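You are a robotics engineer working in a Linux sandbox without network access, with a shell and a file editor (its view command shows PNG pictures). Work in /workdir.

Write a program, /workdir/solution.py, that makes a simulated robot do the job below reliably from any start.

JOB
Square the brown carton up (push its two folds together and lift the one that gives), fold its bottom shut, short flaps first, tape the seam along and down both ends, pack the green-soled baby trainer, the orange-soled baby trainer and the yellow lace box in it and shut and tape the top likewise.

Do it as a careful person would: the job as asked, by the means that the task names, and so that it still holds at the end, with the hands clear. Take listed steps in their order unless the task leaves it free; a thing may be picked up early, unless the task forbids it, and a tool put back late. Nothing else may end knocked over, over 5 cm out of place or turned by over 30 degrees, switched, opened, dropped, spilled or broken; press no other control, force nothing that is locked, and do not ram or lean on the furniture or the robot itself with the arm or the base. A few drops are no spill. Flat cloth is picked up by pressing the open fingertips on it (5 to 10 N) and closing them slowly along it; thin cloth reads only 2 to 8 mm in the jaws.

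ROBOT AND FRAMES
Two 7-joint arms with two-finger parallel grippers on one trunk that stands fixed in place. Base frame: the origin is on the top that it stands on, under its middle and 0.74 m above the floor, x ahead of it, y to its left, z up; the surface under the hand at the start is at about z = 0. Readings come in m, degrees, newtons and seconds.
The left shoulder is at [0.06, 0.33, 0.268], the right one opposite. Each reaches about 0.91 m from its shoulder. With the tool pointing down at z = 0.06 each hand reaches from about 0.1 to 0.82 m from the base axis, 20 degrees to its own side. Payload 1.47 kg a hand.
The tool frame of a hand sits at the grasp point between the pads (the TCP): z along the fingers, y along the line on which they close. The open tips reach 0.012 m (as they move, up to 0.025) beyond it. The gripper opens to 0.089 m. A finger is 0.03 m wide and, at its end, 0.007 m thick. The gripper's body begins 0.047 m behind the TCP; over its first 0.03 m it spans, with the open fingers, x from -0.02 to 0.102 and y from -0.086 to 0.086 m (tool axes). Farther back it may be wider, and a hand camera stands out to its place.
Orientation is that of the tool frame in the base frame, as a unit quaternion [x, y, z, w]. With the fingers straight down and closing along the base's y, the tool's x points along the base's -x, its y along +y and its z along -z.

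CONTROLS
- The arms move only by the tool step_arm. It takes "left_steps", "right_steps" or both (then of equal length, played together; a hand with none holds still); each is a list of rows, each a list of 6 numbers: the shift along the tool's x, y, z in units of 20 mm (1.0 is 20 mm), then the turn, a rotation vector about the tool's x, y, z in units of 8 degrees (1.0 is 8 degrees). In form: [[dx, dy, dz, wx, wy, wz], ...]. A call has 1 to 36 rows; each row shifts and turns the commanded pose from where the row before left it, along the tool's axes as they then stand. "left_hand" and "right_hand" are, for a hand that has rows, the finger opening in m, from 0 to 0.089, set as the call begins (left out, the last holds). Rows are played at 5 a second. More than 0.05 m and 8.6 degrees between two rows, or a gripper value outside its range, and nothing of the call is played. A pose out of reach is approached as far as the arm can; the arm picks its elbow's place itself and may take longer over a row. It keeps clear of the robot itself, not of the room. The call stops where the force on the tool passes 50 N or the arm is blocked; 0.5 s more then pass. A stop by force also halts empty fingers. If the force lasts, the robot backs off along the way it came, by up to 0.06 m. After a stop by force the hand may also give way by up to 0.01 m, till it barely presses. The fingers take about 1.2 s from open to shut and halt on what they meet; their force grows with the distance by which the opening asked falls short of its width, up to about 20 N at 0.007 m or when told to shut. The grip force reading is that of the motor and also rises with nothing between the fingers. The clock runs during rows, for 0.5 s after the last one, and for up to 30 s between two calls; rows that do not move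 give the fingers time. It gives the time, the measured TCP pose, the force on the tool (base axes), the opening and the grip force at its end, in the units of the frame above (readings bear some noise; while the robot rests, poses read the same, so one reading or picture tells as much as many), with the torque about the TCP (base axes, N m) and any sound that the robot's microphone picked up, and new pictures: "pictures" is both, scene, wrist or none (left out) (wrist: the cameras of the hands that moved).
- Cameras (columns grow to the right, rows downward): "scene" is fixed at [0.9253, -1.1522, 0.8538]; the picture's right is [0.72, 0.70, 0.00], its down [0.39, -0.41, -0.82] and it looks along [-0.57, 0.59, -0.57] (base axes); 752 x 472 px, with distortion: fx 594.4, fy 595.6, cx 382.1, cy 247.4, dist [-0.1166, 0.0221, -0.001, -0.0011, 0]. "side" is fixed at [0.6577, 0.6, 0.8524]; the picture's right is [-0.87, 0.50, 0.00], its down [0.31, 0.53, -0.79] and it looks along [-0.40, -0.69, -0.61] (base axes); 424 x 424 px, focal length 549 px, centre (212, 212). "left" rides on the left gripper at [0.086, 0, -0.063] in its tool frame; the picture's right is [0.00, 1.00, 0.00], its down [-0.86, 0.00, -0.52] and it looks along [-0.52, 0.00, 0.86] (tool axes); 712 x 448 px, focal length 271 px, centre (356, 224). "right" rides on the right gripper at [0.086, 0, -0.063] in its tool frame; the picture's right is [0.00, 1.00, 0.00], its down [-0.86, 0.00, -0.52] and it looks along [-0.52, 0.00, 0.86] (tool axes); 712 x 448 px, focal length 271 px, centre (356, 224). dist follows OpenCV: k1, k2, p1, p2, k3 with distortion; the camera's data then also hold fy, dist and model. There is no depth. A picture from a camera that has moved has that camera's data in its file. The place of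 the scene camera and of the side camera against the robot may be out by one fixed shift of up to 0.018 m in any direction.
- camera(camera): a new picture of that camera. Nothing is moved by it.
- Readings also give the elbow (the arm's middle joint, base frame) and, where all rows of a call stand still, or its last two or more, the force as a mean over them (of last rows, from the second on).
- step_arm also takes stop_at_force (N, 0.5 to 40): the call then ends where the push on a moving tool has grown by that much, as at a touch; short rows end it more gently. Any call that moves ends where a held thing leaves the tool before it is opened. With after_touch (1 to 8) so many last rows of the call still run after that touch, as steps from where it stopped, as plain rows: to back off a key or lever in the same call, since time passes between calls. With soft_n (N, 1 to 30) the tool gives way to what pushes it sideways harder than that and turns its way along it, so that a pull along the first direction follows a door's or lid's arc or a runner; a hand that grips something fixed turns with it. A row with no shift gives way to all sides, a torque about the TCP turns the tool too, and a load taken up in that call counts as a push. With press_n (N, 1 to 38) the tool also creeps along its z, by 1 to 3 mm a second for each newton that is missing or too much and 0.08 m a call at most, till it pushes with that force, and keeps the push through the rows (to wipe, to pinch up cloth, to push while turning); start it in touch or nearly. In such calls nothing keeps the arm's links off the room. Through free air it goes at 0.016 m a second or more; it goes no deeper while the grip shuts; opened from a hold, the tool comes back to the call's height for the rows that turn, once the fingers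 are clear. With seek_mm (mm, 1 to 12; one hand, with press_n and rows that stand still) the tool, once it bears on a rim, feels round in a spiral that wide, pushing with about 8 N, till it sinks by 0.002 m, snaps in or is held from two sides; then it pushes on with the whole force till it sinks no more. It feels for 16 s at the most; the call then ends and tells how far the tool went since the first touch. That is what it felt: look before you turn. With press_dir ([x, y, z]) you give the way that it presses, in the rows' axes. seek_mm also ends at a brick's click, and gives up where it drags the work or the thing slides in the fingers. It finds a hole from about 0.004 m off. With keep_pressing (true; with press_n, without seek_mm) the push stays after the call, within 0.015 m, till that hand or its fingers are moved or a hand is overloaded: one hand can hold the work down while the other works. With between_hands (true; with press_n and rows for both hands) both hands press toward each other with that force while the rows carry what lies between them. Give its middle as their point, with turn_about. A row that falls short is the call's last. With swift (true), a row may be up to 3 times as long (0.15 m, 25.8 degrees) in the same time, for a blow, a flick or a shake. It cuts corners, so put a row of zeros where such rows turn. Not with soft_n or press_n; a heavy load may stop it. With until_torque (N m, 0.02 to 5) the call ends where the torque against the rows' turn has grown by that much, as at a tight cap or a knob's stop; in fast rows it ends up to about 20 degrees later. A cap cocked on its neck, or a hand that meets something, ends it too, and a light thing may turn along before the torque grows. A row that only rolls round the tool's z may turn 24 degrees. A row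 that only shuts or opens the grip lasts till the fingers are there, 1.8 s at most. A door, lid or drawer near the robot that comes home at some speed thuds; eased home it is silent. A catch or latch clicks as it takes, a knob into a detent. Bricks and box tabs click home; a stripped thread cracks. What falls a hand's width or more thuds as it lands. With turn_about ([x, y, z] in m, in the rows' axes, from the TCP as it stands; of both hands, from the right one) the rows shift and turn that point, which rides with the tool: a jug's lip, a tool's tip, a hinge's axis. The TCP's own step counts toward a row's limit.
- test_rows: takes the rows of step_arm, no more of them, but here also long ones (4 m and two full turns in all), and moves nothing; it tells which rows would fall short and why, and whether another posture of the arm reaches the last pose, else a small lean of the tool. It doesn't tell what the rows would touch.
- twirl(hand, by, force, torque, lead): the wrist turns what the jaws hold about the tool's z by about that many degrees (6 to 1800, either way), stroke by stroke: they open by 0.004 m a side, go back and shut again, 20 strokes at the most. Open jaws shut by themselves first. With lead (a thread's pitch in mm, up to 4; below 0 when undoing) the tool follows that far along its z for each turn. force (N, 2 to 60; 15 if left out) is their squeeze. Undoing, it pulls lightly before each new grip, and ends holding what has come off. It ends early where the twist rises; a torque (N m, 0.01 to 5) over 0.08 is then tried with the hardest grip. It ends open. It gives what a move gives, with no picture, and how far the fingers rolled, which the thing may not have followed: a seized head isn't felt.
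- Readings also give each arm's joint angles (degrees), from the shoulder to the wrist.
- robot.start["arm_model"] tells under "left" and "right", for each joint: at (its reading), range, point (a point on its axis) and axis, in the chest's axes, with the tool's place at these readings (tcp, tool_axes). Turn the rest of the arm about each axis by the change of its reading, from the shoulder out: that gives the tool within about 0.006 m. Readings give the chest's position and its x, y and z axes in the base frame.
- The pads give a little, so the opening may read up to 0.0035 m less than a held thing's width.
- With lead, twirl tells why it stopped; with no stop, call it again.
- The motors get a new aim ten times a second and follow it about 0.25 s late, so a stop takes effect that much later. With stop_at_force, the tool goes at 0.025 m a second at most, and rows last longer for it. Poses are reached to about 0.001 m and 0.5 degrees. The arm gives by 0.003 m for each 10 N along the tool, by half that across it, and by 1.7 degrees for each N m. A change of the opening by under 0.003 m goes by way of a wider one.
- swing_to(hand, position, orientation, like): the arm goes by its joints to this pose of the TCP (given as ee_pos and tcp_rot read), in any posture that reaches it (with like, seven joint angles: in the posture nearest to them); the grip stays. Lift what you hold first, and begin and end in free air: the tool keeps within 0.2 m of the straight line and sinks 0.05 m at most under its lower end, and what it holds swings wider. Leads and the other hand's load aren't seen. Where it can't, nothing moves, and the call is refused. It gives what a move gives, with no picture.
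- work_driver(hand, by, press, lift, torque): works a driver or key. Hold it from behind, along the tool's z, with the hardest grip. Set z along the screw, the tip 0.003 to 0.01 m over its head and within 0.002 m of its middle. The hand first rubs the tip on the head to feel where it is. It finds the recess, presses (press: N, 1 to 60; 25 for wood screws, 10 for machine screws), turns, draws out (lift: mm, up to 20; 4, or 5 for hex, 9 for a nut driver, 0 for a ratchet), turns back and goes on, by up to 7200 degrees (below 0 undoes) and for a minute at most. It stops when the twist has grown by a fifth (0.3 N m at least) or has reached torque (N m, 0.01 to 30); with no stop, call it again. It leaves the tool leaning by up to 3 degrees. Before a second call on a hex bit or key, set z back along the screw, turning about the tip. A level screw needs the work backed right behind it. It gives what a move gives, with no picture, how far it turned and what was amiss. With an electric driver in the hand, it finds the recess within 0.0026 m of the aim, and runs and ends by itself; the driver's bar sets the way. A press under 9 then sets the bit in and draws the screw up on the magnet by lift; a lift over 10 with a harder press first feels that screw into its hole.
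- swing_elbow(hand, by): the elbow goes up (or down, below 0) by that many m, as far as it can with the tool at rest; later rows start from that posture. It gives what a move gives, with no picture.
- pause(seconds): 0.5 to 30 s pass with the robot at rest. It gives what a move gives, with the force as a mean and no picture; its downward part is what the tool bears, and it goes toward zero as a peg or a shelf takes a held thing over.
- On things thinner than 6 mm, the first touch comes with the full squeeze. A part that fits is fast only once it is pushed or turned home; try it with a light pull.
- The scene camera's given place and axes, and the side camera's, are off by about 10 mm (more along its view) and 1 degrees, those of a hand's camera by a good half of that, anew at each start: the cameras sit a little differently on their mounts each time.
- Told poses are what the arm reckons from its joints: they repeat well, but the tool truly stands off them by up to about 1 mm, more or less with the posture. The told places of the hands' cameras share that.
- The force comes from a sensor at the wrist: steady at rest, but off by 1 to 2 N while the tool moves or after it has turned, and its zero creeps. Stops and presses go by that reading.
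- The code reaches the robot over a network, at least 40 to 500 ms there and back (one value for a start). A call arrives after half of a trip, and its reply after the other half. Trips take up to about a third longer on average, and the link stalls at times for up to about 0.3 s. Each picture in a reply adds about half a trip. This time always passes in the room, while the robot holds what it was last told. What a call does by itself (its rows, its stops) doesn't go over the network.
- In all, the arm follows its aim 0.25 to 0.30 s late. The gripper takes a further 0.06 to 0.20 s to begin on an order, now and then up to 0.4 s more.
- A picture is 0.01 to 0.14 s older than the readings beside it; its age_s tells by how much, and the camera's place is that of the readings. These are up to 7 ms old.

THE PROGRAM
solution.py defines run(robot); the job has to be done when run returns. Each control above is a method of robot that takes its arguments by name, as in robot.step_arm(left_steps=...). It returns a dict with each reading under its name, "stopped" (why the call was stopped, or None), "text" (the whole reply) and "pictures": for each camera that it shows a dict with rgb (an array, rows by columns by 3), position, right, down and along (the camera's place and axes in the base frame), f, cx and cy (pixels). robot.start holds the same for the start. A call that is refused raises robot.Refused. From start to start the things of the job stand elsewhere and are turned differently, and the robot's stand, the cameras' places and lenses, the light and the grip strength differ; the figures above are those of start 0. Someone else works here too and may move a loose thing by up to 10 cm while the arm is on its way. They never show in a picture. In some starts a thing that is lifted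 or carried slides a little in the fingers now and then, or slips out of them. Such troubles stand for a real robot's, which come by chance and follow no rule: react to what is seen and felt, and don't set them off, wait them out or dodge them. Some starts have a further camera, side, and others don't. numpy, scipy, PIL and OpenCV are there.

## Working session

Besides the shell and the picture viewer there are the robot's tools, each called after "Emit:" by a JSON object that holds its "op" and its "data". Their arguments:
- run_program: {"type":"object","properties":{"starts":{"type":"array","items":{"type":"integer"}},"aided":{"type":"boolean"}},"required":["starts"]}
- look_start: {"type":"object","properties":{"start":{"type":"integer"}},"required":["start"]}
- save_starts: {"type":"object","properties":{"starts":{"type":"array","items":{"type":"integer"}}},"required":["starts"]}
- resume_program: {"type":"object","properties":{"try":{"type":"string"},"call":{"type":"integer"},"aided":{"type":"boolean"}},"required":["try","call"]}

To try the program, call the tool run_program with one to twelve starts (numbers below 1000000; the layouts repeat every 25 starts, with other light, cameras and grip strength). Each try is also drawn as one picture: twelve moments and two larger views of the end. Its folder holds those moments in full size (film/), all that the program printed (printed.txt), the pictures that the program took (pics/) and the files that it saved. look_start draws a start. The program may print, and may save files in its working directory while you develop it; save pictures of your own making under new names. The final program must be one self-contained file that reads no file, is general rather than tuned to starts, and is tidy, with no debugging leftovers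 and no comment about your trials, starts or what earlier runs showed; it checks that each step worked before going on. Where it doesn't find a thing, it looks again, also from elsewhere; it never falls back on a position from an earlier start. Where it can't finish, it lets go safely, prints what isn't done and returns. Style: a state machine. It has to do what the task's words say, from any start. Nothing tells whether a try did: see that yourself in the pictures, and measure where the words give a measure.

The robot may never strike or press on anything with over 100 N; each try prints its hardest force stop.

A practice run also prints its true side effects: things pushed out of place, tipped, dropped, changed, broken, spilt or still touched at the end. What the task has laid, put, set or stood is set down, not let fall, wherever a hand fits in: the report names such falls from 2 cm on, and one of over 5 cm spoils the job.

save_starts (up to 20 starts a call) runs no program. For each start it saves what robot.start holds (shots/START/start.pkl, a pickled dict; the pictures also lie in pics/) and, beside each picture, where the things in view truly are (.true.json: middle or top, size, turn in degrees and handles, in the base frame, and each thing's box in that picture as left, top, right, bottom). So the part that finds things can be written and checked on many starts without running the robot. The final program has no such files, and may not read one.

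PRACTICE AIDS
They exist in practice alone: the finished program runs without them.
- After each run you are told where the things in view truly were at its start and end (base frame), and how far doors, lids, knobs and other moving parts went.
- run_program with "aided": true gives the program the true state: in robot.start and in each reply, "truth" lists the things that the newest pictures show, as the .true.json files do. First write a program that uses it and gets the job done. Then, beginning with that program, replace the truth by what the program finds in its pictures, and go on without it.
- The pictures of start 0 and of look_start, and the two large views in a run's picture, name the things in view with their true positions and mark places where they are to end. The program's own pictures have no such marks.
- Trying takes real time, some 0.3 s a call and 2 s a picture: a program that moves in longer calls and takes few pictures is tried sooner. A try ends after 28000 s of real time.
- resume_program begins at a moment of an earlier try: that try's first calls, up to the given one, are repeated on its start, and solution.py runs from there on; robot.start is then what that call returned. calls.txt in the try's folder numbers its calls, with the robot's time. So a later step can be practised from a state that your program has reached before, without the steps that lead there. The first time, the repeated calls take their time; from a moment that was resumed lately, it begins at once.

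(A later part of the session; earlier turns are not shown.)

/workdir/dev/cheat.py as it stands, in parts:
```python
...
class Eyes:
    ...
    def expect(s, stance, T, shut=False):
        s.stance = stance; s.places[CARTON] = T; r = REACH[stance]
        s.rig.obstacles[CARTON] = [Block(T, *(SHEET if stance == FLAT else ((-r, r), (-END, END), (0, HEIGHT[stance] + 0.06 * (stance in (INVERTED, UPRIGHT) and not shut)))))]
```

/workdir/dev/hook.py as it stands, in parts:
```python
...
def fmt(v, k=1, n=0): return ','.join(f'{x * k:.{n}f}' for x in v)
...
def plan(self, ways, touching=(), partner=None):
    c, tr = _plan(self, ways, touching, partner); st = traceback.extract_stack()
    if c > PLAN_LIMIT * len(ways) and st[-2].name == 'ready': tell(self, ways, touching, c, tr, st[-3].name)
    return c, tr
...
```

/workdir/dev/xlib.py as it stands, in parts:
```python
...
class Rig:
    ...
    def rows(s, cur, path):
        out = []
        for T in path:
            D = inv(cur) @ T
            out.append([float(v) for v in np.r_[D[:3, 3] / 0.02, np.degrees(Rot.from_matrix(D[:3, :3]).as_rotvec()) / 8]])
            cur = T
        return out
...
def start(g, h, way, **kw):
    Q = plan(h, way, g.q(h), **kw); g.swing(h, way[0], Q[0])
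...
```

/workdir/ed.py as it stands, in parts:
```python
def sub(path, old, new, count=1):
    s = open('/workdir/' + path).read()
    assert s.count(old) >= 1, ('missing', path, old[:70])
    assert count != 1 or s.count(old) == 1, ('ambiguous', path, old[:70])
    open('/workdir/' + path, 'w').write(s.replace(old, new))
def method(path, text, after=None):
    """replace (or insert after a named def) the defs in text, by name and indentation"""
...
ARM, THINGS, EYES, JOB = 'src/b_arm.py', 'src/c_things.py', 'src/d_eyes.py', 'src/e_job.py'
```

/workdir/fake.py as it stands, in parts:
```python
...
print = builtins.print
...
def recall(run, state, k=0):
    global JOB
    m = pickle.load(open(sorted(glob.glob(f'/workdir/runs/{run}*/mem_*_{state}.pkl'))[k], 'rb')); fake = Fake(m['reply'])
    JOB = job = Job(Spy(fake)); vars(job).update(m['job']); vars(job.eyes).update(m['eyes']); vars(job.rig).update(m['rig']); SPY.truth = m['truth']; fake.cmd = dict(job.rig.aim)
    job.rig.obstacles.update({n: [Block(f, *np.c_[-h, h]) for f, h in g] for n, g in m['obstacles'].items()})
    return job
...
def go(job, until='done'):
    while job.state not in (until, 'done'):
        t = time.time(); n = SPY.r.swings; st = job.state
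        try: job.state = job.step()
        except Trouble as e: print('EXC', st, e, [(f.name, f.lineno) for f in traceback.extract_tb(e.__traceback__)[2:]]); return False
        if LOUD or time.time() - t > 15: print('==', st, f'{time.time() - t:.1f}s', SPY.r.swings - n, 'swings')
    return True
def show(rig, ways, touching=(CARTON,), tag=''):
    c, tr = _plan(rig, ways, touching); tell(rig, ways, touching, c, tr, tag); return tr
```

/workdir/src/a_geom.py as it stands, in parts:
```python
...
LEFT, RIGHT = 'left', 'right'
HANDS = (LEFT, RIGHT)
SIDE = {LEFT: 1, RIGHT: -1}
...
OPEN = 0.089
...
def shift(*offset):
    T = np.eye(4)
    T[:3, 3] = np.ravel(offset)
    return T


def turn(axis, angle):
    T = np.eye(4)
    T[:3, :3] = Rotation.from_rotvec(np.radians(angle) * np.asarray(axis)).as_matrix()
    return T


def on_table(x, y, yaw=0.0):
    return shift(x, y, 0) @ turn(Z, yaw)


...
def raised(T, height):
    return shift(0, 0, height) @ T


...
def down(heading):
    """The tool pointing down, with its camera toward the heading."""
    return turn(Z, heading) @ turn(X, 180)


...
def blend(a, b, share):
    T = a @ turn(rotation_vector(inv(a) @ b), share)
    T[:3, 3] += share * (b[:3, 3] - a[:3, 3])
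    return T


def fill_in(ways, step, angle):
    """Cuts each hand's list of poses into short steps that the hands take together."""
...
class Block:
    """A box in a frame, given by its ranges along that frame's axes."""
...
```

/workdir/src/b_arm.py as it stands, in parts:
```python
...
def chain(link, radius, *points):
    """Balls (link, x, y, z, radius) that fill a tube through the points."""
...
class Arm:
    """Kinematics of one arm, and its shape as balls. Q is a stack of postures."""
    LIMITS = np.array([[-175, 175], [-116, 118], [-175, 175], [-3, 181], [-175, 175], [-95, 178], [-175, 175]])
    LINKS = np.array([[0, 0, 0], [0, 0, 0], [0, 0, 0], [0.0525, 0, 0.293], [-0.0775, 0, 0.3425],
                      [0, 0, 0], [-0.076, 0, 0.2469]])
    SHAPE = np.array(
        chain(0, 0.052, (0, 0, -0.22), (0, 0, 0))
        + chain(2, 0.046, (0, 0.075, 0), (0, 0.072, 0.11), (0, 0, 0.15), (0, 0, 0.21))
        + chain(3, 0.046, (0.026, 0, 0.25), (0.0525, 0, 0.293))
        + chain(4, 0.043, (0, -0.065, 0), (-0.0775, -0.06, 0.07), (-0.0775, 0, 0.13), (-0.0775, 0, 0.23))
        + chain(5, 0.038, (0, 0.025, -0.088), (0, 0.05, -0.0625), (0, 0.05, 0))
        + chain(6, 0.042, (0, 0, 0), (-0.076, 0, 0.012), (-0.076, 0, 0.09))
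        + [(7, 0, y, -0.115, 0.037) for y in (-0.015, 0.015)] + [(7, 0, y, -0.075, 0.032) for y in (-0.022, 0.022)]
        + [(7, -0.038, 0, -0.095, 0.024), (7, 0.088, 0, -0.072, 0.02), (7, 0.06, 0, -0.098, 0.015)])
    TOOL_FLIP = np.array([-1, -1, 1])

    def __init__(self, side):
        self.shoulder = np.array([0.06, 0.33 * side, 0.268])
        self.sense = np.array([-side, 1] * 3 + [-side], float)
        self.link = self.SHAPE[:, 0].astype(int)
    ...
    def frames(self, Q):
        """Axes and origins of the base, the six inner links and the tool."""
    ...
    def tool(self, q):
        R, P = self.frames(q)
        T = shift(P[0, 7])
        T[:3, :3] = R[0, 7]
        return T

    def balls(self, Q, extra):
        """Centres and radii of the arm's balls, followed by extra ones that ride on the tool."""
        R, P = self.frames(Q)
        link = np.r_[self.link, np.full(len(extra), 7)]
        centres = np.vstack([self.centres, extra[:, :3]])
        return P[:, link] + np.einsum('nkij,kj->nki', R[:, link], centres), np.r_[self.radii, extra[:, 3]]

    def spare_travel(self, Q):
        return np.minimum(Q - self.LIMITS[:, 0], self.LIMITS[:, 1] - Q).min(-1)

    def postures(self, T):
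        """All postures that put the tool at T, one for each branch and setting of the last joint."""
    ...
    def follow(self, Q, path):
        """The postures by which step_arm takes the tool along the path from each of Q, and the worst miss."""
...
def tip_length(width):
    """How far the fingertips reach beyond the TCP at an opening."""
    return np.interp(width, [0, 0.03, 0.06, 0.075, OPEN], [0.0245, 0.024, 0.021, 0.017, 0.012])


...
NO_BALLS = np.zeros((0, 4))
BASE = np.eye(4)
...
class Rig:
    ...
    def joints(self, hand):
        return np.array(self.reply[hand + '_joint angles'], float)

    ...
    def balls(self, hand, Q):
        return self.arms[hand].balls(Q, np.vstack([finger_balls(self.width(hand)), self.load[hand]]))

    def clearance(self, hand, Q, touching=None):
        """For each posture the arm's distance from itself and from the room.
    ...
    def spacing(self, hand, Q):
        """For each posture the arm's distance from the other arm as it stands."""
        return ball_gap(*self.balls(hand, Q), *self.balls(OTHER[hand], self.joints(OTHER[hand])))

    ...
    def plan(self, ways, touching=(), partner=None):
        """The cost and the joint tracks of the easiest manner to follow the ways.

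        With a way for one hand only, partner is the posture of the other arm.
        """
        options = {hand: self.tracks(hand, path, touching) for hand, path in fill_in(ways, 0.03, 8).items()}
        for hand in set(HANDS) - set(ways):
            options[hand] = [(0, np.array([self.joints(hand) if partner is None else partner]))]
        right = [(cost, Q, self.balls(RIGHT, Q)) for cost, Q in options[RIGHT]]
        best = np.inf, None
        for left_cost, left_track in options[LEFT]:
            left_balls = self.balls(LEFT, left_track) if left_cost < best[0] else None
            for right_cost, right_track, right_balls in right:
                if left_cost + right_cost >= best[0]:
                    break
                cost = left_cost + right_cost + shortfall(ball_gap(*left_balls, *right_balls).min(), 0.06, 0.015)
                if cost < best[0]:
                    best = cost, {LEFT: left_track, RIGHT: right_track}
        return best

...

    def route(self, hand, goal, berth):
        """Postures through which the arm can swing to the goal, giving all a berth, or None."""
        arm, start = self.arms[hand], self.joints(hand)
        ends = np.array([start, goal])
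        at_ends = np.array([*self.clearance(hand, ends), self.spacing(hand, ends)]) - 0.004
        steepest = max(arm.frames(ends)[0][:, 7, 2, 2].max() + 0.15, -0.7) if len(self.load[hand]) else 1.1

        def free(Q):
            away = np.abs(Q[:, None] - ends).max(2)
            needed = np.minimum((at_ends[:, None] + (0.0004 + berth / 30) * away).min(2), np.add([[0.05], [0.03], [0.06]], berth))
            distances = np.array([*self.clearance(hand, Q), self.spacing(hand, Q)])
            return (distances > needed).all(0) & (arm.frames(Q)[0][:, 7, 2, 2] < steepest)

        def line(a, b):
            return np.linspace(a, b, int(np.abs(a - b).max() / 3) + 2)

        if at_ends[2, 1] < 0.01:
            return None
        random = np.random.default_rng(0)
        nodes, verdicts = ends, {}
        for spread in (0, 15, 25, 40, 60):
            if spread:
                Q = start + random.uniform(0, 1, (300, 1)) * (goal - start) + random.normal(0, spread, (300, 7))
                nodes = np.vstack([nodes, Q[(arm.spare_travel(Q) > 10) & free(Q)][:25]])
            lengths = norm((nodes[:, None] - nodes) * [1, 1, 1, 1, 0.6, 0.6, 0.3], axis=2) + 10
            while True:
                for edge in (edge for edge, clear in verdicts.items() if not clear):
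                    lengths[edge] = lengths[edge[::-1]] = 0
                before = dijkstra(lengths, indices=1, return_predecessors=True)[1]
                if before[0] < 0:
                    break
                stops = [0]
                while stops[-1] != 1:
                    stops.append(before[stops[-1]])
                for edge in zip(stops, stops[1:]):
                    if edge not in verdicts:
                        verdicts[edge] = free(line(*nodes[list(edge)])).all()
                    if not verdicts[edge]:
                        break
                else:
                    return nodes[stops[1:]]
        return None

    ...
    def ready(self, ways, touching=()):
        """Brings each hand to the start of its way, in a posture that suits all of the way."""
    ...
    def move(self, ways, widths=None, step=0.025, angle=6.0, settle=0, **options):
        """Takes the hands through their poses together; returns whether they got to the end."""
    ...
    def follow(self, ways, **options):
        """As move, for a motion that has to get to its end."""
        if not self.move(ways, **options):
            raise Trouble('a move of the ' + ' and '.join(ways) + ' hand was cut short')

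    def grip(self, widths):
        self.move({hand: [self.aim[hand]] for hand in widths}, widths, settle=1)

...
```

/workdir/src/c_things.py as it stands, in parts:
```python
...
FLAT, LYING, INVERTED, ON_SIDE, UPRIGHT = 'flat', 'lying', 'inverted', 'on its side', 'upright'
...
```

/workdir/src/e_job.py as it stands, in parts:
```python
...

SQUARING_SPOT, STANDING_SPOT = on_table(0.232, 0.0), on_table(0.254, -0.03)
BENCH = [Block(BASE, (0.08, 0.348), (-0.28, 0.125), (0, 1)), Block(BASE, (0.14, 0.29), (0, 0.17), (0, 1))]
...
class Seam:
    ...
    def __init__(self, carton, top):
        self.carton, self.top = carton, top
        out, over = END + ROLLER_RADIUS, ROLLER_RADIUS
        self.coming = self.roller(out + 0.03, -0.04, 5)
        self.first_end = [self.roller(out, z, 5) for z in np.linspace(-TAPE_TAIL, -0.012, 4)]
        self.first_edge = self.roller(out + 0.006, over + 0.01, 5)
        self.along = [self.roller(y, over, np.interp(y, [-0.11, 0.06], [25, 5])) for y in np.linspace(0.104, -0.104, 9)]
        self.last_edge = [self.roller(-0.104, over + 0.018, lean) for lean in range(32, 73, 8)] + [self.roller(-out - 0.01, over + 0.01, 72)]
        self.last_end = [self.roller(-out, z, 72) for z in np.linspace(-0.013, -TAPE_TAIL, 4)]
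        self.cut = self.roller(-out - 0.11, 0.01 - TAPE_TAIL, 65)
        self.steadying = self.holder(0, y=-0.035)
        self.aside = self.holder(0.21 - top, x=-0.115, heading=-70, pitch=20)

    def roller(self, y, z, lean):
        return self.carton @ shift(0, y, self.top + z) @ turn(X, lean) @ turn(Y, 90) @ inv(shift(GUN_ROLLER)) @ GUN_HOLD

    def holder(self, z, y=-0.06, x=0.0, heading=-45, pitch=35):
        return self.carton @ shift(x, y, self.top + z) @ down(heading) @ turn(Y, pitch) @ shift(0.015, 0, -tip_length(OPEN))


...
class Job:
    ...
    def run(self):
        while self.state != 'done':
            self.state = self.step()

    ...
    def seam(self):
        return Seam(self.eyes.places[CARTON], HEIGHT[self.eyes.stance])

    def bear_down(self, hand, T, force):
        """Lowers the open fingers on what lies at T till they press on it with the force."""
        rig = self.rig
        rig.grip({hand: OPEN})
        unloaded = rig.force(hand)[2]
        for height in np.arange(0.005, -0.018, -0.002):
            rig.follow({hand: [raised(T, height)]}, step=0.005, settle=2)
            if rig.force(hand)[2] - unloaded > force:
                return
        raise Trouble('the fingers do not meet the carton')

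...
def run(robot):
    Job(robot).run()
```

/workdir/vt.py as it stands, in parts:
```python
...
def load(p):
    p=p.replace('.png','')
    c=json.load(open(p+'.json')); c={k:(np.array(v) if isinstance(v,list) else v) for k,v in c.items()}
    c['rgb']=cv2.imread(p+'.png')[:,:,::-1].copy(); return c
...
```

View /workdir/runs/043_start9/film.png

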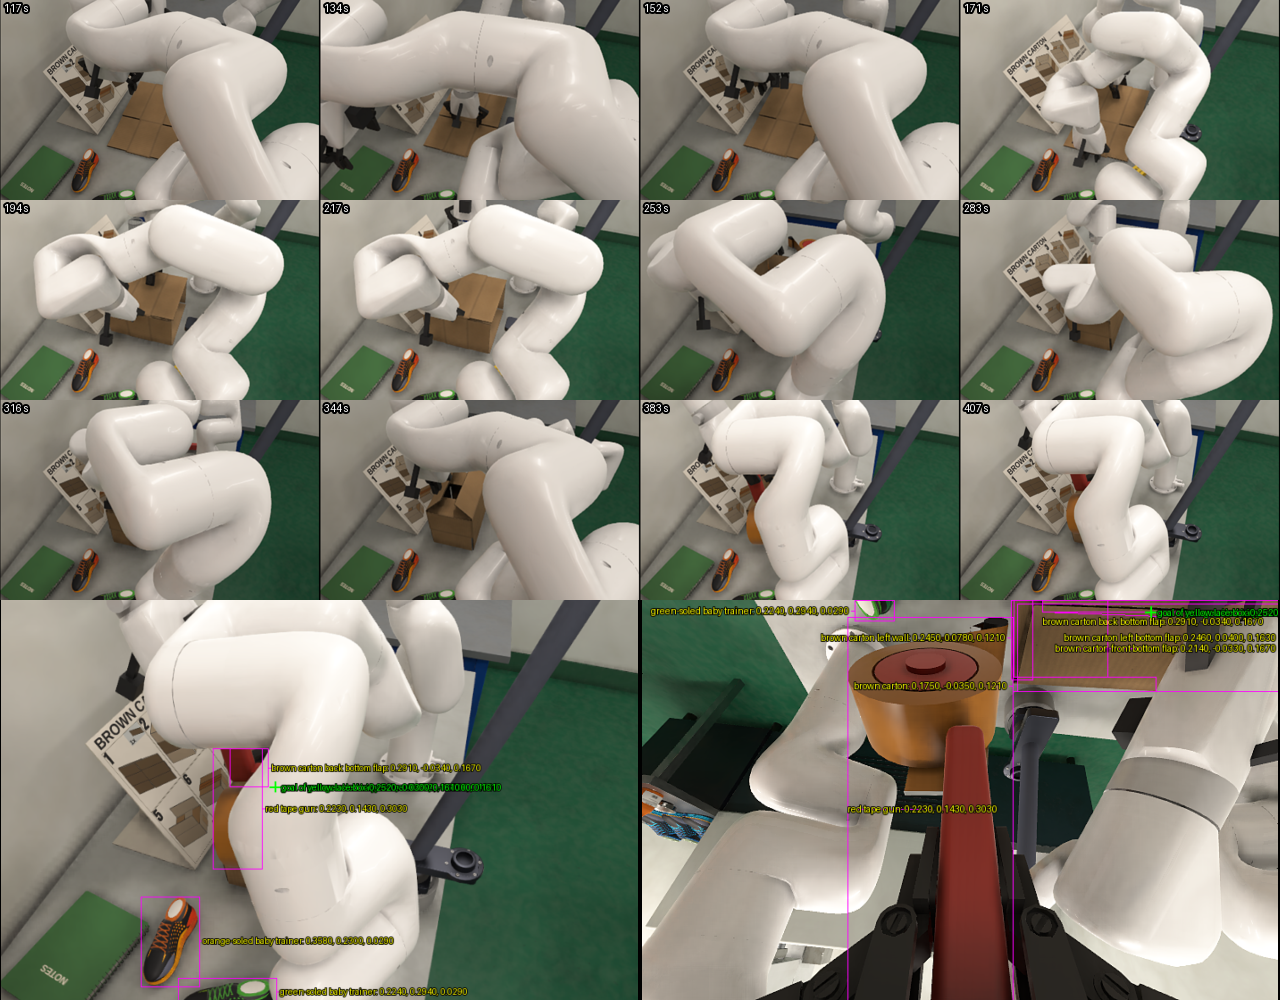

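```bash
cd /workdir && cat > dev/t.py <<'EOF'
VERBOSE = 0; PLAN_LIMIT = 99
def main(job):
    rig = job.rig; rnd = np.random.default_rng(1); out = []
    rig.obstacles['low'] = [Block(BASE, (0.15, 1), (-1, 1), (0, 0.28))]
    rig.grip({LEFT: 0.02, RIGHT: 0.02})
    for k in range(70):
        P = {h: shift(rnd.uniform(.22, .42), SIDE[h] * rnd.uniform(-.1, .15), rnd.uniform(.36, .6)) @ down(rnd.uniform(-180, 180)) @ turn(Y, rnd.uniform(-40, 40)) @ turn(X, rnd.uniform(-30, 30)) for h in HANDS}
        c, tr = rig.plan({h: [P[h]] for h in HANDS})
        if c > 4: continue
        try: rig.ready({h: [P[h]] for h in HANDS})
        except Trouble: continue
        (a, ra), (b, rb) = (rig.balls(h, rig.joints(h)) for h in HANDS)
        D = norm(a[0][:, None] - b[0], axis=2) - ra[:, None] - rb; i, j = np.unravel_index(D.argmin(), D.shape); d = a[0, i] - b[0, j]; d /= norm(d)
        h = RIGHT if j >= i else LEFT
        way = [shift(d * -SIDE[h] * (D.min() + .02)) @ P[h]]; Q, _ = rig.arms[h].follow(rig.joints(h), fill_in({h: [P[h]] + way}, .005, 5)[h])
        for n, T in enumerate(fill_in({h: [P[h]] + way}, .005, 5)[h]):
            if rig.spacing(h, Q[0, n])[0] > .06: continue
            ok = rig.move({h: [T]}, settle=1)
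            out.append((k, h, ok, np.abs(rig.joints(h) - Q[0, n]).max(), rig.joints(LEFT), rig.joints(RIGHT), Q[0, n], 'other arm' in rig.reply['text']))
            if not ok or out[-1][3] > 5: break
        rig.move({h: [P[h]]})
    pickle.dump(out, open('cal.pkl', 'wb'))
EOF
./mk cheat t
```

```text
(no output)
```

Emit:
{"op": "run_program", "data": {"starts": [9], "aided": true}}

```text
start 9: the program ran to its end; ended at 459 s after 308 calls; force stops 0; side effects: none; picture: runs/044_start9/film.png
truly, at the start (base frame, m): brown carton middle [0.239, -0.058, 0.002], turned -88.0 degrees; green-soled baby trainer middle [0.224, 0.294, 0.029], turned -66.0 degrees; brown carton inside top [0.199, -0.059, 0.079], turned -88.0 degrees; orange-soled baby trainer middle [0.247, 0.154, 0.029], turned 67.0 degrees; yellow lace box middle [0.06, 0.138, 0.013], turned -124.0 degrees; leaflet middle [0.474, -0.144, 0.133], turned -93.0 degrees; notebook middle [0.501, 0.295, 0.007], turned -10.0 degrees; brown carton back top flap middle [0.327, -0.206, 0.011], turned to 0.0 degrees (shut 90.0, open 0.0); brown carton front top flap middle [0.322, -0.056, 0.002], turned to 0.0 degrees (shut 90.0, open 0.0); brown carton left top flap middle [0.318, -0.021, 0.008], turned to 0.0 degrees (shut 90.0, open 0.0); brown carton right top flap middle [0.324, -0.241, 0.004], turned to -0.0 degrees (shut 90.0, open 0.0); brown carton back wall middle [0.243, -0.208, 0.011], turned to 178.0 degrees (shut 90.0, open 0.0); brown carton left wall middle [0.238, -0.023, 0.008], turned to 2.0 degrees (shut 90.0, open 0.0); brown carton right wall middle [0.244, -0.243, 0.004], turned to 2.0 degrees (shut 90.0, open 0.0); brown carton back bottom flap middle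 [0.159, -0.21, 0.011], turned to 0.0 degrees (shut 90.0, open 0.0); brown carton front bottom flap middle [0.155, -0.061, 0.002], turned to 0.0 degrees (shut 90.0, open 0.0)
truly, at the end (base frame, m): green-soled baby trainer middle [0.224, 0.294, 0.029], turned -66.0 degrees; brown carton inside top [0.199, -0.059, 0.079], turned -88.0 degrees; orange-soled baby trainer middle [0.247, 0.154, 0.029], turned 67.0 degrees; yellow lace box middle [0.06, 0.138, 0.013], turned -124.0 degrees; leaflet middle [0.474, -0.144, 0.133], turned -93.0 degrees; brown carton left top flap middle [0.318, -0.021, 0.008], turned to 0.0 degrees (shut 90.0, open 0.0); brown carton left wall middle [0.238, -0.023, 0.008], turned to 2.0 degrees (shut 90.0, open 0.0); brown carton front top flap middle [0.322, -0.056, 0.002], turned to 0.0 degrees (shut 90.0, open 0.0); brown carton left bottom flap middle [0.158, -0.025, 0.008], turned to 0.0 degrees (shut 90.0, open 0.0); brown carton front bottom flap middle [0.155, -0.061, 0.002], turned to 0.0 degrees (shut 90.0, open 0.0); brown carton back top flap middle [0.327, -0.206, 0.011], turned to 0.0 degrees (shut 90.0, open 0.0); brown carton back wall middle [0.243, -0.208, 0.011], turned to 178.0 degrees (shut 90.0, open 0.0)
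truly, parts that move: brown carton back top flap turns from 90 (shut) to 0 (open) degrees: 0 at the start, 0 to 0 on the way, 0 at the end; brown carton front top flap turns from 90 (shut) to 0 (open) degrees: 0 at the start, 0 to 0 on the way, 0 at the end; brown carton left top flap turns from 90 (shut) to 0 (open) degrees: 0 at the start, 0 to 0 on the way, 0 at the end; brown carton right top flap turns from 90 (shut) to 0 (open) degrees: -0 at the start, -0 to -0 on the way, -0 at the end; brown carton back wall turns from 90 (shut) to 0 (open) degrees: 178 at the start, 178 to 178 on the way, 178 at the end; brown carton left wall turns from 90 (shut) to 0 (open) degrees: 2 at the start, 2 to 2 on the way, 2 at the end; brown carton right wall turns from 90 (shut) to 0 (open) degrees: 2 at the start, 2 to 2 on the way, 2 at the end; brown carton back bottom flap turns from 90 (shut) to 0 (open) degrees: 0 at the start, 0 to 0 on the way, 0 at the end
```

```bash
cd /workdir && ./lg 'EXC|off' | cut -c1-160; python3 - <<'EOF'
from fake import *
job = recall('041', 'tape'); rig = job.rig; rig.load[RIGHT] = NO_BALLS; rig.reply['left_width'] = rig.reply['right_width'] = .02
out = pickle.load(open(glob.glob('runs/044*/cal.pkl')[0], 'rb')); last = {o[0]: o for o in out}
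L = np.r_[rig.arms[LEFT].link, [8] * 8]; rows = []
for k, h, ok, dev, ql, qr, want, oth in last.values():
    q = {LEFT: ql, RIGHT: qr, h: want}
    (a, ra), (b, rb) = (rig.balls(x, q[x]) for x in HANDS); D = norm(a[0][:, None] - b[0], axis=2) - ra[:, None] - rb; i, j = sorted(np.unravel_index(D.argmin(), D.shape))
    rows.append(f'{L[i]}{L[j]}:{i},{j} {D.min()*1e3:.0f}{"" if oth else "d" if ok else "?"}')
print(' | '.join(sorted(rows))); print([(i, int(l), fmt(c, 1000)) for i, (l, c) in enumerate(zip(L, Arm.SHAPE[:, 1:])) if l >= 4])
EOF
```

```text
# runs/044_start9
  122 sw l 138,3,570 F -1,1,1 w20 |  off 51,4,12,52,22,136,41 got 41,4,24,52,21,136,41
  132 sw r 266,-116,614 F -1,1,-1 w20 |  off 46,-52,-2,112,5,72,-87 got -5,-22,16,74,-145,-88,71
  133 sw r 290,48,841 F -2,1,-0 w20 |  off 26,-28,12,96,-81,-8,-2 got -2,-31,24,87,-95,-21,27
66:35,37 -1 | 67:35,39 22 | 68:36,50 -0 | 77:39,41 -16d | 77:40,43 -8d | 77:42,44 -13d | 77:44,44 -16d | 78:41,50 -12d | 78:43,46 -18 | 78:43,46 -7d | 78:43,51 -10d | 78:44,46 -16d | 78:44,49 -3d | 78:44,53 -14d | 88:50,53 -18d | 88:53,53 -4d
[(17, 4, '0,-65,0,43'), (18, 4, '-26,-63,23,43'), (19, 4, '-52,-62,47,43'), (20, 4, '-78,-60,70,43'), (21, 4, '-78,-40,90,43'), (22, 4, '-78,-20,110,43'), (23, 4, '-78,0,130,43'), (24, 4, '-78,0,163,43'), (25, 4, '-78,0,197,43'), (26, 4, '-78,0,230,43'), (27, 5, '0,25,-88,38'), (28, 5, '0,38,-75,38'), (29, 5, '0,50,-62,38'), (30, 5, '0,50,-31,38'), (31, 5, '0,50,0,38'), (32, 6, '0,0,0,42'), (33, 6, '-25,0,4,42'), (34, 6, '-51,0,8,42'), (35, 6, '-76,0,12,42'), (36, 6, '-76,0,38,42'), (37, 6, '-76,0,64,42'), (38, 6, '-76,0,90,42'), (39, 7, '0,-15,-115,37'), (40, 7, '0,15,-115,37'), (41, 7, '0,-22,-75,32'), (42, 7, '0,22,-75,32'), (43, 7, '-38,0,-95,24'), (44, 7, '88,0,-72,20'), (45, 7, '60,0,-98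,15')]
```

```bash
cd /workdir && cat > tmp/s2.py <<'EOF'
from fake import *
job = recall('043', 'tape_first_end'); rig = job.rig
st = pickle.load(open('shots/9/start.pkl', 'rb')); m = st['arm_model']['left']; js = m['joints'] if 'joints' in m else m
R, P = rig.arms[LEFT].frames([j['at'] for j in js])
print([fmt(R[0, i + 1].T @ (np.array(j['point']) + [0, 0, .268] - P[0, i + 1]), 1000) for i, j in enumerate(js)])
loc = np.array([R[0, i + 1].T @ (np.array(j['point']) + [0, 0, .268] - P[0, i + 1]) for i, j in enumerate(js)])
def pts(h, q):
    R, P = rig.arms[h].frames(q); p = [P[0, i + 1] + R[0, i + 1] @ (loc[i] * [1, SIDE[h], 1]) for i in range(7)] + [P[0, 7]]
    return np.array([np.linspace(a, b, 30) for a, b in zip(p, p[1:])])
def seg(ql, qr, tag):
    a, b = pts(LEFT, ql), pts(RIGHT, qr); D = norm(a[:, None, :, None] - b[None, :, None], axis=4).min((2, 3))
    print(tag, [(int(i), int(j), round(D[i, j] * 1e3)) for i, j in zip(*np.unravel_index(np.argsort(D, axis=None)[:4], D.shape))])
s = job.seam(); Q, _ = rig.arms[RIGHT].follow(rig.joints(RIGHT), fill_in({RIGHT: [s.coming, s.roller(.136, -.012, 5)]}, .01, 5)[RIGHT]); seg(rig.joints(LEFT), Q[0, -1], 'blocked')
Q, _ = rig.arms[RIGHT].follow(rig.joints(RIGHT), fill_in({RIGHT: [s.coming, s.roller(.118, -.012, 5)]}, .01, 5)[RIGHT]); seg(rig.joints(LEFT), Q[0, -1], 'passed')
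out = pickle.load(open(glob.glob('runs/044*/cal.pkl')[0], 'rb')); last = {o[0]: o for o in out}
for k, h, ok, dev, ql, qr, want, oth in last.values():
    q = {LEFT: ql, RIGHT: qr, h: want}
    if oth: seg(q[LEFT], q[RIGHT], k)
EOF
python3 - < tmp/s2.py
```

```text
Traceback (most recent call last):
  File "<stdin>", line 4, in <module>
TypeError: string indices must be integers, not 'str'
```

```bash
cd /workdir && python3 -c "
import pickle; m=pickle.load(open('shots/9/start.pkl','rb'))['arm_model']['left']; print(m.keys())"; sed -i "s/js = m\['joints'\] if 'joints' in m else m/js = [dict(at=a, point=p) for a, p in zip(m['at'], m['point'])]/" tmp/s2.py; python3 - < tmp/s2.py
```

```text
dict_keys(['at', 'range', 'point', 'axis', 'slides', 'tcp', 'tool_axes'])
['0,0,0', '0,0,0', '-0,-0,293', '-0,-0,0', '-0,-0,-0', '0,-0,-0', '-0,0,-150']
blocked [(3, 6, 146), (5, 6, 193), (6, 6, 193), (3, 5, 216)]
passed [(3, 6, 145), (5, 6, 179), (6, 6, 179), (4, 6, 214)]
3 [(6, 6, 54), (5, 6, 68), (5, 5, 132), (6, 5, 132)]
14 [(6, 5, 92), (6, 6, 93), (6, 4, 148), (6, 3, 148)]
19 [(5, 6, 134), (6, 6, 135), (5, 5, 155), (4, 5, 161)]
44 [(6, 6, 107), (5, 6, 107), (5, 5, 117), (6, 5, 119)]
```

```bash
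cd /workdir && python3 - <<'EOF'
from ed import *
sub(ARM, "        + chain(5, 0.038", "        + chain(4, 0.043, (-0.017, -0.05, 0.05), (-0.06, -0.015, 0.18))\n        + chain(5, 0.038")
sub(ARM, "(0, 0, 0), (-0.076, 0, 0.012), (-0.076, 0, 0.09))", "(0, 0, 0), (-0.076, 0, 0), (-0.076, 0, 0.09))")
EOF
cat > tmp/s2.py <<'EOF'
from fake import *
job = recall('043', 'tape_first_end'); rig = job.rig; s = job.seam()
for y, z in ((.156, -.04), (.138, -.055), (.118, -.012), (.136, -.012), (.135, -.006)):
    Q, _ = rig.arms[RIGHT].follow(rig.joints(RIGHT), fill_in({RIGHT: [s.coming, s.roller(y, z, 5)]}, .01, 5)[RIGHT])
    (a, ra), (b, rb) = rig.balls(LEFT, rig.joints(LEFT)), rig.balls(RIGHT, Q[0, -1]); D = norm(a[0][:, None] - b[0], axis=2) - ra[:, None] - rb
    print(y, z, [(int(i), int(j), round(D[i, j] * 1e3)) for i, j in zip(*np.unravel_index(np.argsort(D, axis=None)[:4], D.shape))])
EOF
python3 - < tmp/s2.py
```

```text
0.156 -0.04 [(20, 48, 34), (21, 48, 43), (19, 48, 45), (29, 48, 46)]
0.138 -0.055 [(20, 48, 50), (29, 48, 53), (21, 48, 55), (30, 48, 56)]
0.118 -0.012 [(20, 48, 38), (21, 48, 44), (20, 46, 51), (20, 44, 51)]
0.136 -0.012 [(20, 48, 27), (21, 48, 37), (20, 44, 45), (20, 46, 46)]
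0.135 -0.006 [(20, 48, 26), (21, 48, 36), (20, 46, 43), (20, 44, 44)]
```

```bash
cd /workdir && python3 - <<'EOF'
from ed import *
sub(ARM, "        + chain(4, 0.043, (-0.017, -0.05, 0.05), (-0.06, -0.015, 0.18))\n", "")
sub(ARM, ".min(), 0.06, 0.015)", ".min(), 0.06, 0.011)")
EOF
cat > tmp/s2.py <<'EOF'
import fake
from fake import *
job = recall('043', 'hold_flaps'); rig = job.rig; rig.reply['left_width'] = 0
for X0, Y0, yaw in list(itertools.product((0.272,), (-0.03, -0.08), (-5, 0, 4)))[int(os.environ['P'])::2]:
  for st in (INVERTED, UPRIGHT):
    job.eyes.expect(st, on_table(X0, Y0, yaw)); seam = job.seam(); seam.aside = seam.holder(0.21 - seam.top, x=-0.125, heading=-70, pitch=20)
    show(rig, {LEFT: [seam.holder(0.1), *[seam.holder(0)] * 4, seam.holder(0.04), *[seam.aside] * 3, seam.steadying],
                   RIGHT: [seam.coming, seam.coming, seam.first_end[0], seam.first_edge, *[seam.along[1]] * 3,
                           seam.along[-1], *seam.last_edge[-1:] * 2, seam.last_end[-1], seam.cut]}, tag=f'{Y0} {yaw} {st[0]}')
EOF
./par tmp/s2.py
```

```text
    plan -0.03 -5 i 5.3 mut 40 | l -13,18,101,112,130,-50,-120 o/r 116,24 lim 40 | r 23,22,38,72,16,100,65 o/r 85,94 lim 49
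    plan -0.03 -5 u 5.6 mut 43 | l -3,10,85,122,131,-35,-115 o/r 96,30 lim 35 | r 20,20,39,86,17,89,60 o/r 99,83 lim 43
    plan -0.03 4 i 6.9 mut 35 | l 5,8,76,108,140,-48,-120 o/r 117,39 lim 35 | r 16,27,54,70,8,102,65 o/r 81,55 lim 48
    plan -0.03 4 u 5.5 mut 41 | l 37,6,43,118,135,-37,-110 o/r 126,34 lim 20 | r 24,20,38,84,15,92,55 o/r 94,32 lim 54
    plan -0.08 0 i 9.5 mut 29 | l 31,16,56,98,135,-51,-120 o/r 115,48 lim 35 | r 0,17,60,82,14,100,60 o/r 76,77 lim 46
    plan -0.08 0 u 6.5 mut 37 | l 43,16,42,109,130,-40,-110 o/r 118,43 lim 30 | r 59,9,-10,94,27,94,45 o/r 103,94 lim 52
    plan -0.03 0 i 5.4 mut 40 | l -7,12,91,110,136,-48,-120 o/r 116,32 lim 39 | r 11,29,62,71,4,100,70 o/r 83,80 lim 49
    plan -0.03 0 u 4.9 mut 43 | l 24,6,56,119,136,-35,-115 o/r 114,36 lim 22 | r 15,23,48,85,12,90,60 o/r 98,54 lim 49
    plan -0.08 -5 i 8.8 mut 31 | l 17,20,74,101,129,-52,-120 o/r 111,51 lim 36 | r 6,14,49,83,18,99,60 o/r 77,77 lim 47
    plan -0.08 -5 u 5.2 mut 43 | l 34,15,50,110,130,-38,-115 o/r 119,45 lim 30 | r 36,9,13,95,25,91,50 o/r 86,100 lim 47
    plan -0.08 4 i 9.7 mut 29 | l 46,14,38,96,140,-51,-120 o/r 118,45 lim 27 | r -2,19,66,82,11,101,60 o/r 75,81 lim 45
    plan -0.08 4 u 6.3 mut 37 | l 57,15,26,106,134,-40,-110 o/r 119,35 lim 23 | r 40,9,12,94,23,94,45 o/r 81,76 lim 49
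```

```bash
cd /workdir && python3 - <<'EOF'
from ed import *
sub(JOB, "self.roller(out + 0.03, -0.04, 5)", "self.roller(out + 0.03, -0.04, 10)")
sub(JOB, "self.roller(out + 0.006, over + 0.01, 5)", "self.roller(out + 0.008, over + 0.01, 8)")
sub(JOB, "[-0.11, 0.06], [25, 5]", "[-0.11, 0.06], [25, 7]")
sub(JOB, "x=-0.115", "x=-0.125")
sub(JOB, "on_table(0.254, -0.03)", "on_table(0.272, -0.02)")
EOF
sed -i 's/(-0.03, -0.08)/(-0.02, 0.01)/' tmp/s2.py; ./par tmp/s2.py | cut -c1-40
```

```text
    plan -0.02 -5 i 7.1 mut 35 | l -23,1
    plan -0.02 -5 u 13.9 mut 32 | l -10,
    plan -0.02 4 i 6.9 mut 35 | l -9,7,9
    plan -0.02 4 u 7.4 mut 35 | l 25,5,5
    plan 0.01 0 i 7.2 mut 35 | l -41,14,
    plan 0.01 0 u 22.8 mut 29 | l 35,-25
    plan -0.02 0 i 6.8 mut 35 | l -14,16
    plan -0.02 0 u 7.7 mut 35 | l 7,5,73
    plan 0.01 -5 i 6.9 mut 35 | l 44,-32
    plan 0.01 -5 u 14.9 mut 35 | l 43,-2
    plan 0.01 4 i 7.1 mut 35 | l -36,13,
    plan 0.01 4 u 18.9 mut 23 | l -19,17
```

```bash
cd /workdir && sed -i 's/\[-0.11, 0.06\], \[25, 7\]/[-0.11, 0.06], [25, 3]/; s/on_table(0.272, -0.02)/on_table(0.272, -0.035)/' src/e_job.py; sed -i 's/(-0.02, 0.01)/(-0.035,)/' tmp/s2.py; ./par tmp/s2.py | cut -c1-40
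python3 - <<'EOF'
from ed import *
method(ARM, '''
    def route(self, hand, goal, berth):
        """Postures through which the arm can swing to the goal, giving all a berth, or None.

        What the hand carries is not tipped about the line between the pads, on which it could turn.
        """
        arm, start = self.arms[hand], self.joints(hand)
        ends = np.array([start, goal])
        at_ends = np.array([*self.clearance(hand, ends), self.spacing(hand, ends)]) - 0.004
        random = np.random.default_rng(0)

        def pitch(Q):
            up = arm.frames(Q)[0][:, 7, 2]
            return np.degrees(np.arctan2(up[:, 0], -up[:, 2]))

        def free(Q):
            away = np.abs(Q[:, None] - ends).max(2)
            needed = np.minimum((at_ends[:, None] + (0.0004 + berth / 30) * away).min(2), np.add([[0.05], [0.03], [0.06]], berth))
            distances = np.array([*self.clearance(hand, Q), self.spacing(hand, Q)])
            level = np.abs(pitch(Q) - pitch(ends).mean()) < np.ptp(pitch(ends)) / 2 + 8
            return (distances > needed).all(0) & (level | (len(self.load[hand]) == 0))

        def line(a, b):
            return np.linspace(a, b, int(np.abs(a - b).max() / 3) + 2)

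        def samples(spread):
            """Postures near the straight way of the joints, and some that hold the tool over its straight way."""
            shares = random.uniform(0, 1, 150)
            Q = start + shares[:, None] * (goal - start) + random.normal(0, spread, (150, 7))
            for k in range(0, 150, 2):
                T = blend(arm.tool(start), arm.tool(goal), np.clip(1.4 * shares[k] - 0.2, 0, 1))
                T[:3, 3] += random.uniform((-1, -1, 0), (1, 1, 2)) * spread / 300
                options = arm.postures(T)
                if len(options):
                    Q[k] = options[norm(options - Q[k], axis=1).argmin()]
            return Q[(arm.spare_travel(Q) > 10) & free(Q)][:25]

        if at_ends[2, 1] < 0.01:
            return None
        nodes, verdicts = ends, {}
        for spread in (0, 15, 25, 40, 60):
            if spread:
                nodes = np.vstack([nodes, samples(spread)])
            lengths = norm((nodes[:, None] - nodes) * [1, 1, 1, 1, 0.6, 0.6, 0.3], axis=2) + 10
            while True:
                for edge in (edge for edge, clear in verdicts.items() if not clear):
                    lengths[edge] = lengths[edge[::-1]] = 0
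                before = dijkstra(lengths, indices=1, return_predecessors=True)[1]
                if before[0] < 0:
                    break
                stops = [0]
                while stops[-1] != 1:
                    stops.append(before[stops[-1]])
                for edge in zip(stops, stops[1:]):
                    if edge not in verdicts:
                        verdicts[edge] = free(line(*nodes[list(edge)])).all()
                    if not verdicts[edge]:
                        break
                else:
                    return nodes[stops[1:]]
        return None
''')
sub(JOB, "np.arange(0.005, -0.018, -0.002)", "np.arange(0.004, -0.014, -0.002)")
sub(JOB, "@ turn(Y, pitch) @ shift(0.015, 0, -tip_length(OPEN))", "@ turn(Y, pitch) @ shift(0.009, 0, -tip_length(OPEN))")
EOF
cat > tmp/s2.py <<'EOF'
import fake
from fake import *
st = (INVERTED, UPRIGHT)[int(os.environ['P'])]
for yaw in (-4, 4):
    job = recall('043', 'take_gun'); fake.LOUD = yaw > 0; fake.PLAN_LIMIT = 2.5; job.eyes.expect(st, STANDING_SPOT @ turn(Z, yaw))
    go(job, 'lay_on_side')
EOF
./par tmp/s2.py | grep -v '0 swings'
```

```text
    plan -0.035 -5 i 4.7 mut 41 | l -11,
    plan -0.035 -5 u 4.7 mut 44 | l -2,1
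    plan -0.035 4 i 5.0 mut 41 | l 29,5,
    plan -0.035 4 u 4.5 mut 44 | l 41,7,
    plan -0.035 0 i 4.8 mut 41 | l 1,8,8
    plan -0.035 0 u 4.4 mut 44 | l 16,9,
EXC hold_flaps the right arm has no free way [('hold_flaps', 397), ('ready', 352), ('travel', 341)]
    carton inverted 272,-35 4.0 bbf=45 fbf=45 lbf=88 lw=88 rbf=88 C 176,-35,122 y-86 t90
    spot tape gun [0.241, -0.545, 0.029] 13.0 0
== take_gun 0.5s 6 swings
EXC hold_flaps the right arm has no free way [('hold_flaps', 397), ('ready', 352), ('travel', 341)]
EXC hold_flaps the right arm has no free way [('hold_flaps', 397), ('ready', 352), ('travel', 341)]
    carton upright 272,-35 4.0 bbf=45 fbf=45 lbf=88 lw=88 rbf=88 C 176,-35,122 y-86 t90
    spot tape gun [0.241, -0.545, 0.029] 13.0 0
== take_gun 0.9s 6 swings
EXC hold_flaps the right arm has no free way [('hold_flaps', 397), ('ready', 352), ('travel', 341)]
```

```bash
cd /workdir && python3 - <<'EOF'
from ed import *
sub(ARM, """                options = arm.postures(T)
""", """                yaw, lean = random.normal(0, spread, 2)
                T[:3, :3] = (turn(Z, yaw / 2) @ turn(np.cross(Z, T[:3, 1]), lean) @ T)[:3, :3]
                options = arm.postures(T)
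""")
sub(ARM, "150", "300", 3)
sub(ARM, "& free(Q)][:25]", "& free(Q)][:30]")
EOF
./par tmp/s2.py | grep -v '0 swings'
```

```text
    carton inverted 272,-35 4.0 bbf=45 fbf=45 lbf=88 lw=88 rbf=88 C 176,-35,122 y-86 t90
    spot tape gun [0.241, -0.545, 0.029] 13.0 0
== take_gun 0.5s 6 swings
== hold_flaps 3.9s 7 swings
== put_gun_back 0.2s 1 swings
   !! tape_last_end:425 l own 103 room 43 mut 139 lim 8 q 4,-6,64,120,167,-30,-150
    carton upright 272,-35 4.0 bbf=45 fbf=45 lbf=88 lw=88 rbf=88 C 176,-35,122 y-86 t90
    spot tape gun [0.241, -0.545, 0.029] 13.0 0
== take_gun 0.5s 6 swings
== hold_flaps 3.9s 6 swings
== put_gun_back 0.3s 2 swings
```

```bash
cd /workdir && ./res 043 stand_up; echo "STOP_AT='pack'; MAX_STEPS=20; VERBOSE=1" > dev/t.py; ./mk cheat t mem
```

```text
043_start9 call 101
```

Emit:
{"op": "resume_program", "data": {"try": "043_start9", "call": 101, "aided": true}}

```text
start 9: the program ran to its end; ended at 383 s after 78 calls; force stops 0; side effects: pk carton back bottom is still touched; pk carton front bottom is still touched; pk gun is still touched; picture: runs/045_start9/film.png
truly, at the start (base frame, m): brown carton middle [0.239, -0.058, 0.002], turned -88.0 degrees; green-soled baby trainer middle [0.224, 0.294, 0.029], turned -66.0 degrees; brown carton inside top [0.199, -0.059, 0.079], turned -88.0 degrees; orange-soled baby trainer middle [0.247, 0.154, 0.029], turned 67.0 degrees; yellow lace box middle [0.06, 0.138, 0.013], turned -124.0 degrees; leaflet middle [0.474, -0.144, 0.133], turned -93.0 degrees; notebook middle [0.501, 0.295, 0.007], turned -10.0 degrees; brown carton back top flap middle [0.327, -0.206, 0.011], turned to 0.0 degrees (shut 90.0, open 0.0); brown carton front top flap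 middle [0.322, -0.056, 0.002], turned to 0.0 degrees (shut 90.0, open 0.0); brown carton left top flap middle [0.318, -0.021, 0.008], turned to 0.0 degrees (shut 90.0, open 0.0); brown carton right top flap middle [0.324, -0.241, 0.004], turned to -0.0 degrees (shut 90.0, open 0.0); brown carton back wall middle [0.243, -0.208, 0.011], turned to 178.0 degrees (shut 90.0, open 0.0); brown carton left wall middle [0.238, -0.023, 0.008], turned to 2.0 degrees (shut 90.0, open 0.0); brown carton right wall middle [0.244, -0.243, 0.004], turned to 2.0 degrees (shut 90.0, open 0.0); brown carton back bottom flap middle [0.159, -0.21, 0.011], turned to 0.0 degrees (shut 90.0, open 0.0); brown carton front bottom flap middle [0.155, -0.061, 0.002], turned to 0.0 degrees (shut 90.0, open 0.0)
truly, at the end (base frame, m): brown carton middle [0.194, -0.039, 0.121], turned -86.0 degrees; green-soled baby trainer middle [0.224, 0.294, 0.029], turned -66.0 degrees; brown carton inside top [0.271, -0.034, 0.161], turned -86.0 degrees; orange-soled baby trainer middle [0.358, 0.23, 0.029], turned 0.0 degrees; yellow lace box middle [0.06, 0.138, 0.013], turned -124.0 degrees; brown carton right bottom flap middle [0.278, -0.11, 0.163], turned to 90.0 degrees (shut 90.0, open 0.0); brown carton back bottom flap middle [0.31, -0.038, 0.167], turned to 90.3 degrees (shut 90.0, open 0.0); brown carton front bottom flap middle [0.232, -0.036, 0.167], turned to 90.3 degrees (shut 90.0, open 0.0); brown carton right wall middle [0.279, -0.149, 0.121], turned to 87.4 degrees (shut 90.0, open 0.0); brown carton back wall middle [0.348, -0.035, 0.121], turned to 92.6 degrees (shut 90.0, open 0.0); brown carton left bottom flap middle [0.265, 0.037, 0.163], turned to 90.0 degrees (shut 90.0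, open 0.0); red tape gun middle [0.257, 0.142, 0.276], turned 106.0 degrees; brown carton right top flap middle [0.278, -0.148, 0.041], turned to -0.0 degrees (shut 90.0, open 0.0); brown carton back top flap middle [0.348, -0.035, 0.038], turned to 0.4 degrees (shut 90.0, open 0.0); brown carton front top flap middle [0.195, -0.039, 0.038], turned to 1.5 degrees (shut 90.0, open 0.0); brown carton left wall middle [0.264, 0.075, 0.121], turned to 87.4 degrees (shut 90.0, open 0.0)
truly, parts that move: brown carton back top flap turns from 90 (shut) to 0 (open) degrees: 0 at the start, 0 to 1.6 on the way, 0.4 at the end; brown carton front top flap turns from 90 (shut) to 0 (open) degrees: 0 at the start, 0 to 1.5 on the way, 1.5 at the end; brown carton left top flap turns from 90 (shut) to 0 (open) degrees: 0 at the start, 0 to 0 on the way, 0 at the end; brown carton right top flap turns from 90 (shut) to 0 (open) degrees: -0 at the start, -0 to -0 on the way, -0 at the end; brown carton back wall turns from 90 (shut) to 0 (open) degrees: 178 at the start, 45 to 178 on the way, 92.6 at the end; brown carton left wall turns from 90 (shut) to 0 (open) degrees: 2 at the start, 2 to 135 on the way, 87.4 at the end; brown carton right wall turns from 90 (shut) to 0 (open) degrees: 2 at the start, 2 to 135 on the way, 87.4 at the end; brown carton back bottom flap turns from 90 (shut) to 0 (open) degrees: 0 at the start, 0 to 90.3 on the way, 90.3 at the end
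```

```bash
cd /workdir && N=40 W=190 ./lg '^==|EXC|off|REF|carton|plan|heard|->|reach'
```

```text
# runs/045_start9
== stand_up t=205 call 101
  104 sw r 309,0,327 F 1,1,1 w89 |  off 117,-36,-98,146,-97,-48,146 got 70,12,-57,146,-79,-89,148
  105 sw r 491,-39,335 F 1,1,-0 w89 |  off 62,-20,-35,144,-41,-4,142 got 60,-20,-32,145,-34,-4,135
    carton lying 231,-37 0.0 lw=85 C 231,-37,2 y-90 t0
== fold_short_flaps t=256 call 122
    carton inverted 272,-35 2.0 lw=87 C 196,-34,122 y-88 t90
== fold_long_flaps t=287 call 136
    carton inverted 272,-37 1.0 lbf=87 lw=88 rbf=86 C 195,-35,122 y-89 t90
    plan fold_long_flaps 10.0 mut 28 | l 18,-15,10,123,33,70,110 o/r 125,51 lim 39 | r 124,-52,-22,140,144,-68,20 o/r 90,57 lim 23
== take_gun t=313 call 148
    carton inverted 272,-37 3.8 bbf=45 fbf=45 lbf=88 lw=88 rbf=88 C 195,-39,122 y-86 t90
== hold_flaps t=342 call 162
EXC Trouble('the fingers do not meet the carton') [('hold_flaps', 'self.bear_down(LEFT, seam.holder(0), 26)'), ('bear_down', "raise Trouble('the fingers do not meet the carton')")]
```

```bash
cd /workdir && N=4 ./lg | head -3; sed -i 's/np.arange(0.004, -0.014, -0.002)/np.arange(-0.002, -0.02, -0.002)/' src/e_job.py; cat > dev/t.py <<'EOF'
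STOP_AT='pack'; MAX_STEPS=20; VERBOSE=1
def main(job):
    job.rig.aim = {LEFT: raised(job.seam().holder(0), -0.012), RIGHT: job.seam().coming}
    job.rig.follow({LEFT: [raised(job.seam().holder(0), -0.014)]}); job.state = 'tape_first_end'; SPY.n = 180; job.run()
EOF
./res 045 hold_flaps; tail -1 runs/045_start9/calls.txt; ./mk cheat t mem
python3 - <<'EOF'
from fake import *
job = recall('045', 'stand_up'); rig = job.rig
Q = np.linspace(rig.joints(RIGHT), [117,-36,-98,146,-97,-48,146], 6); print(fmt(Q[0]), [fmt(x, 1000) for x in (*rig.clearance(RIGHT, Q), rig.spacing(RIGHT, Q))], rig.arms[RIGHT].frames(Q)[1][-1, [4, 6, 7]])
EOF
```

```text
# runs/045_start9
  177 st l 276,-98,186 F 0,-1,16 w91 | 
  178 st l 276,-98,186 F -0,0,20 w91 | 
045_start9 call 162
179 382.5 s step_arm
130,48,-135,148,-129,-82,149 ['70,82,95,106,117,119', '59,23,12,24,59,96', '208,180,152,131,120,118'] [[ 0.187 -0.465  0.501]
 [ 0.362 -0.25   0.285]
 [ 0.312 -0.001  0.332]]
```

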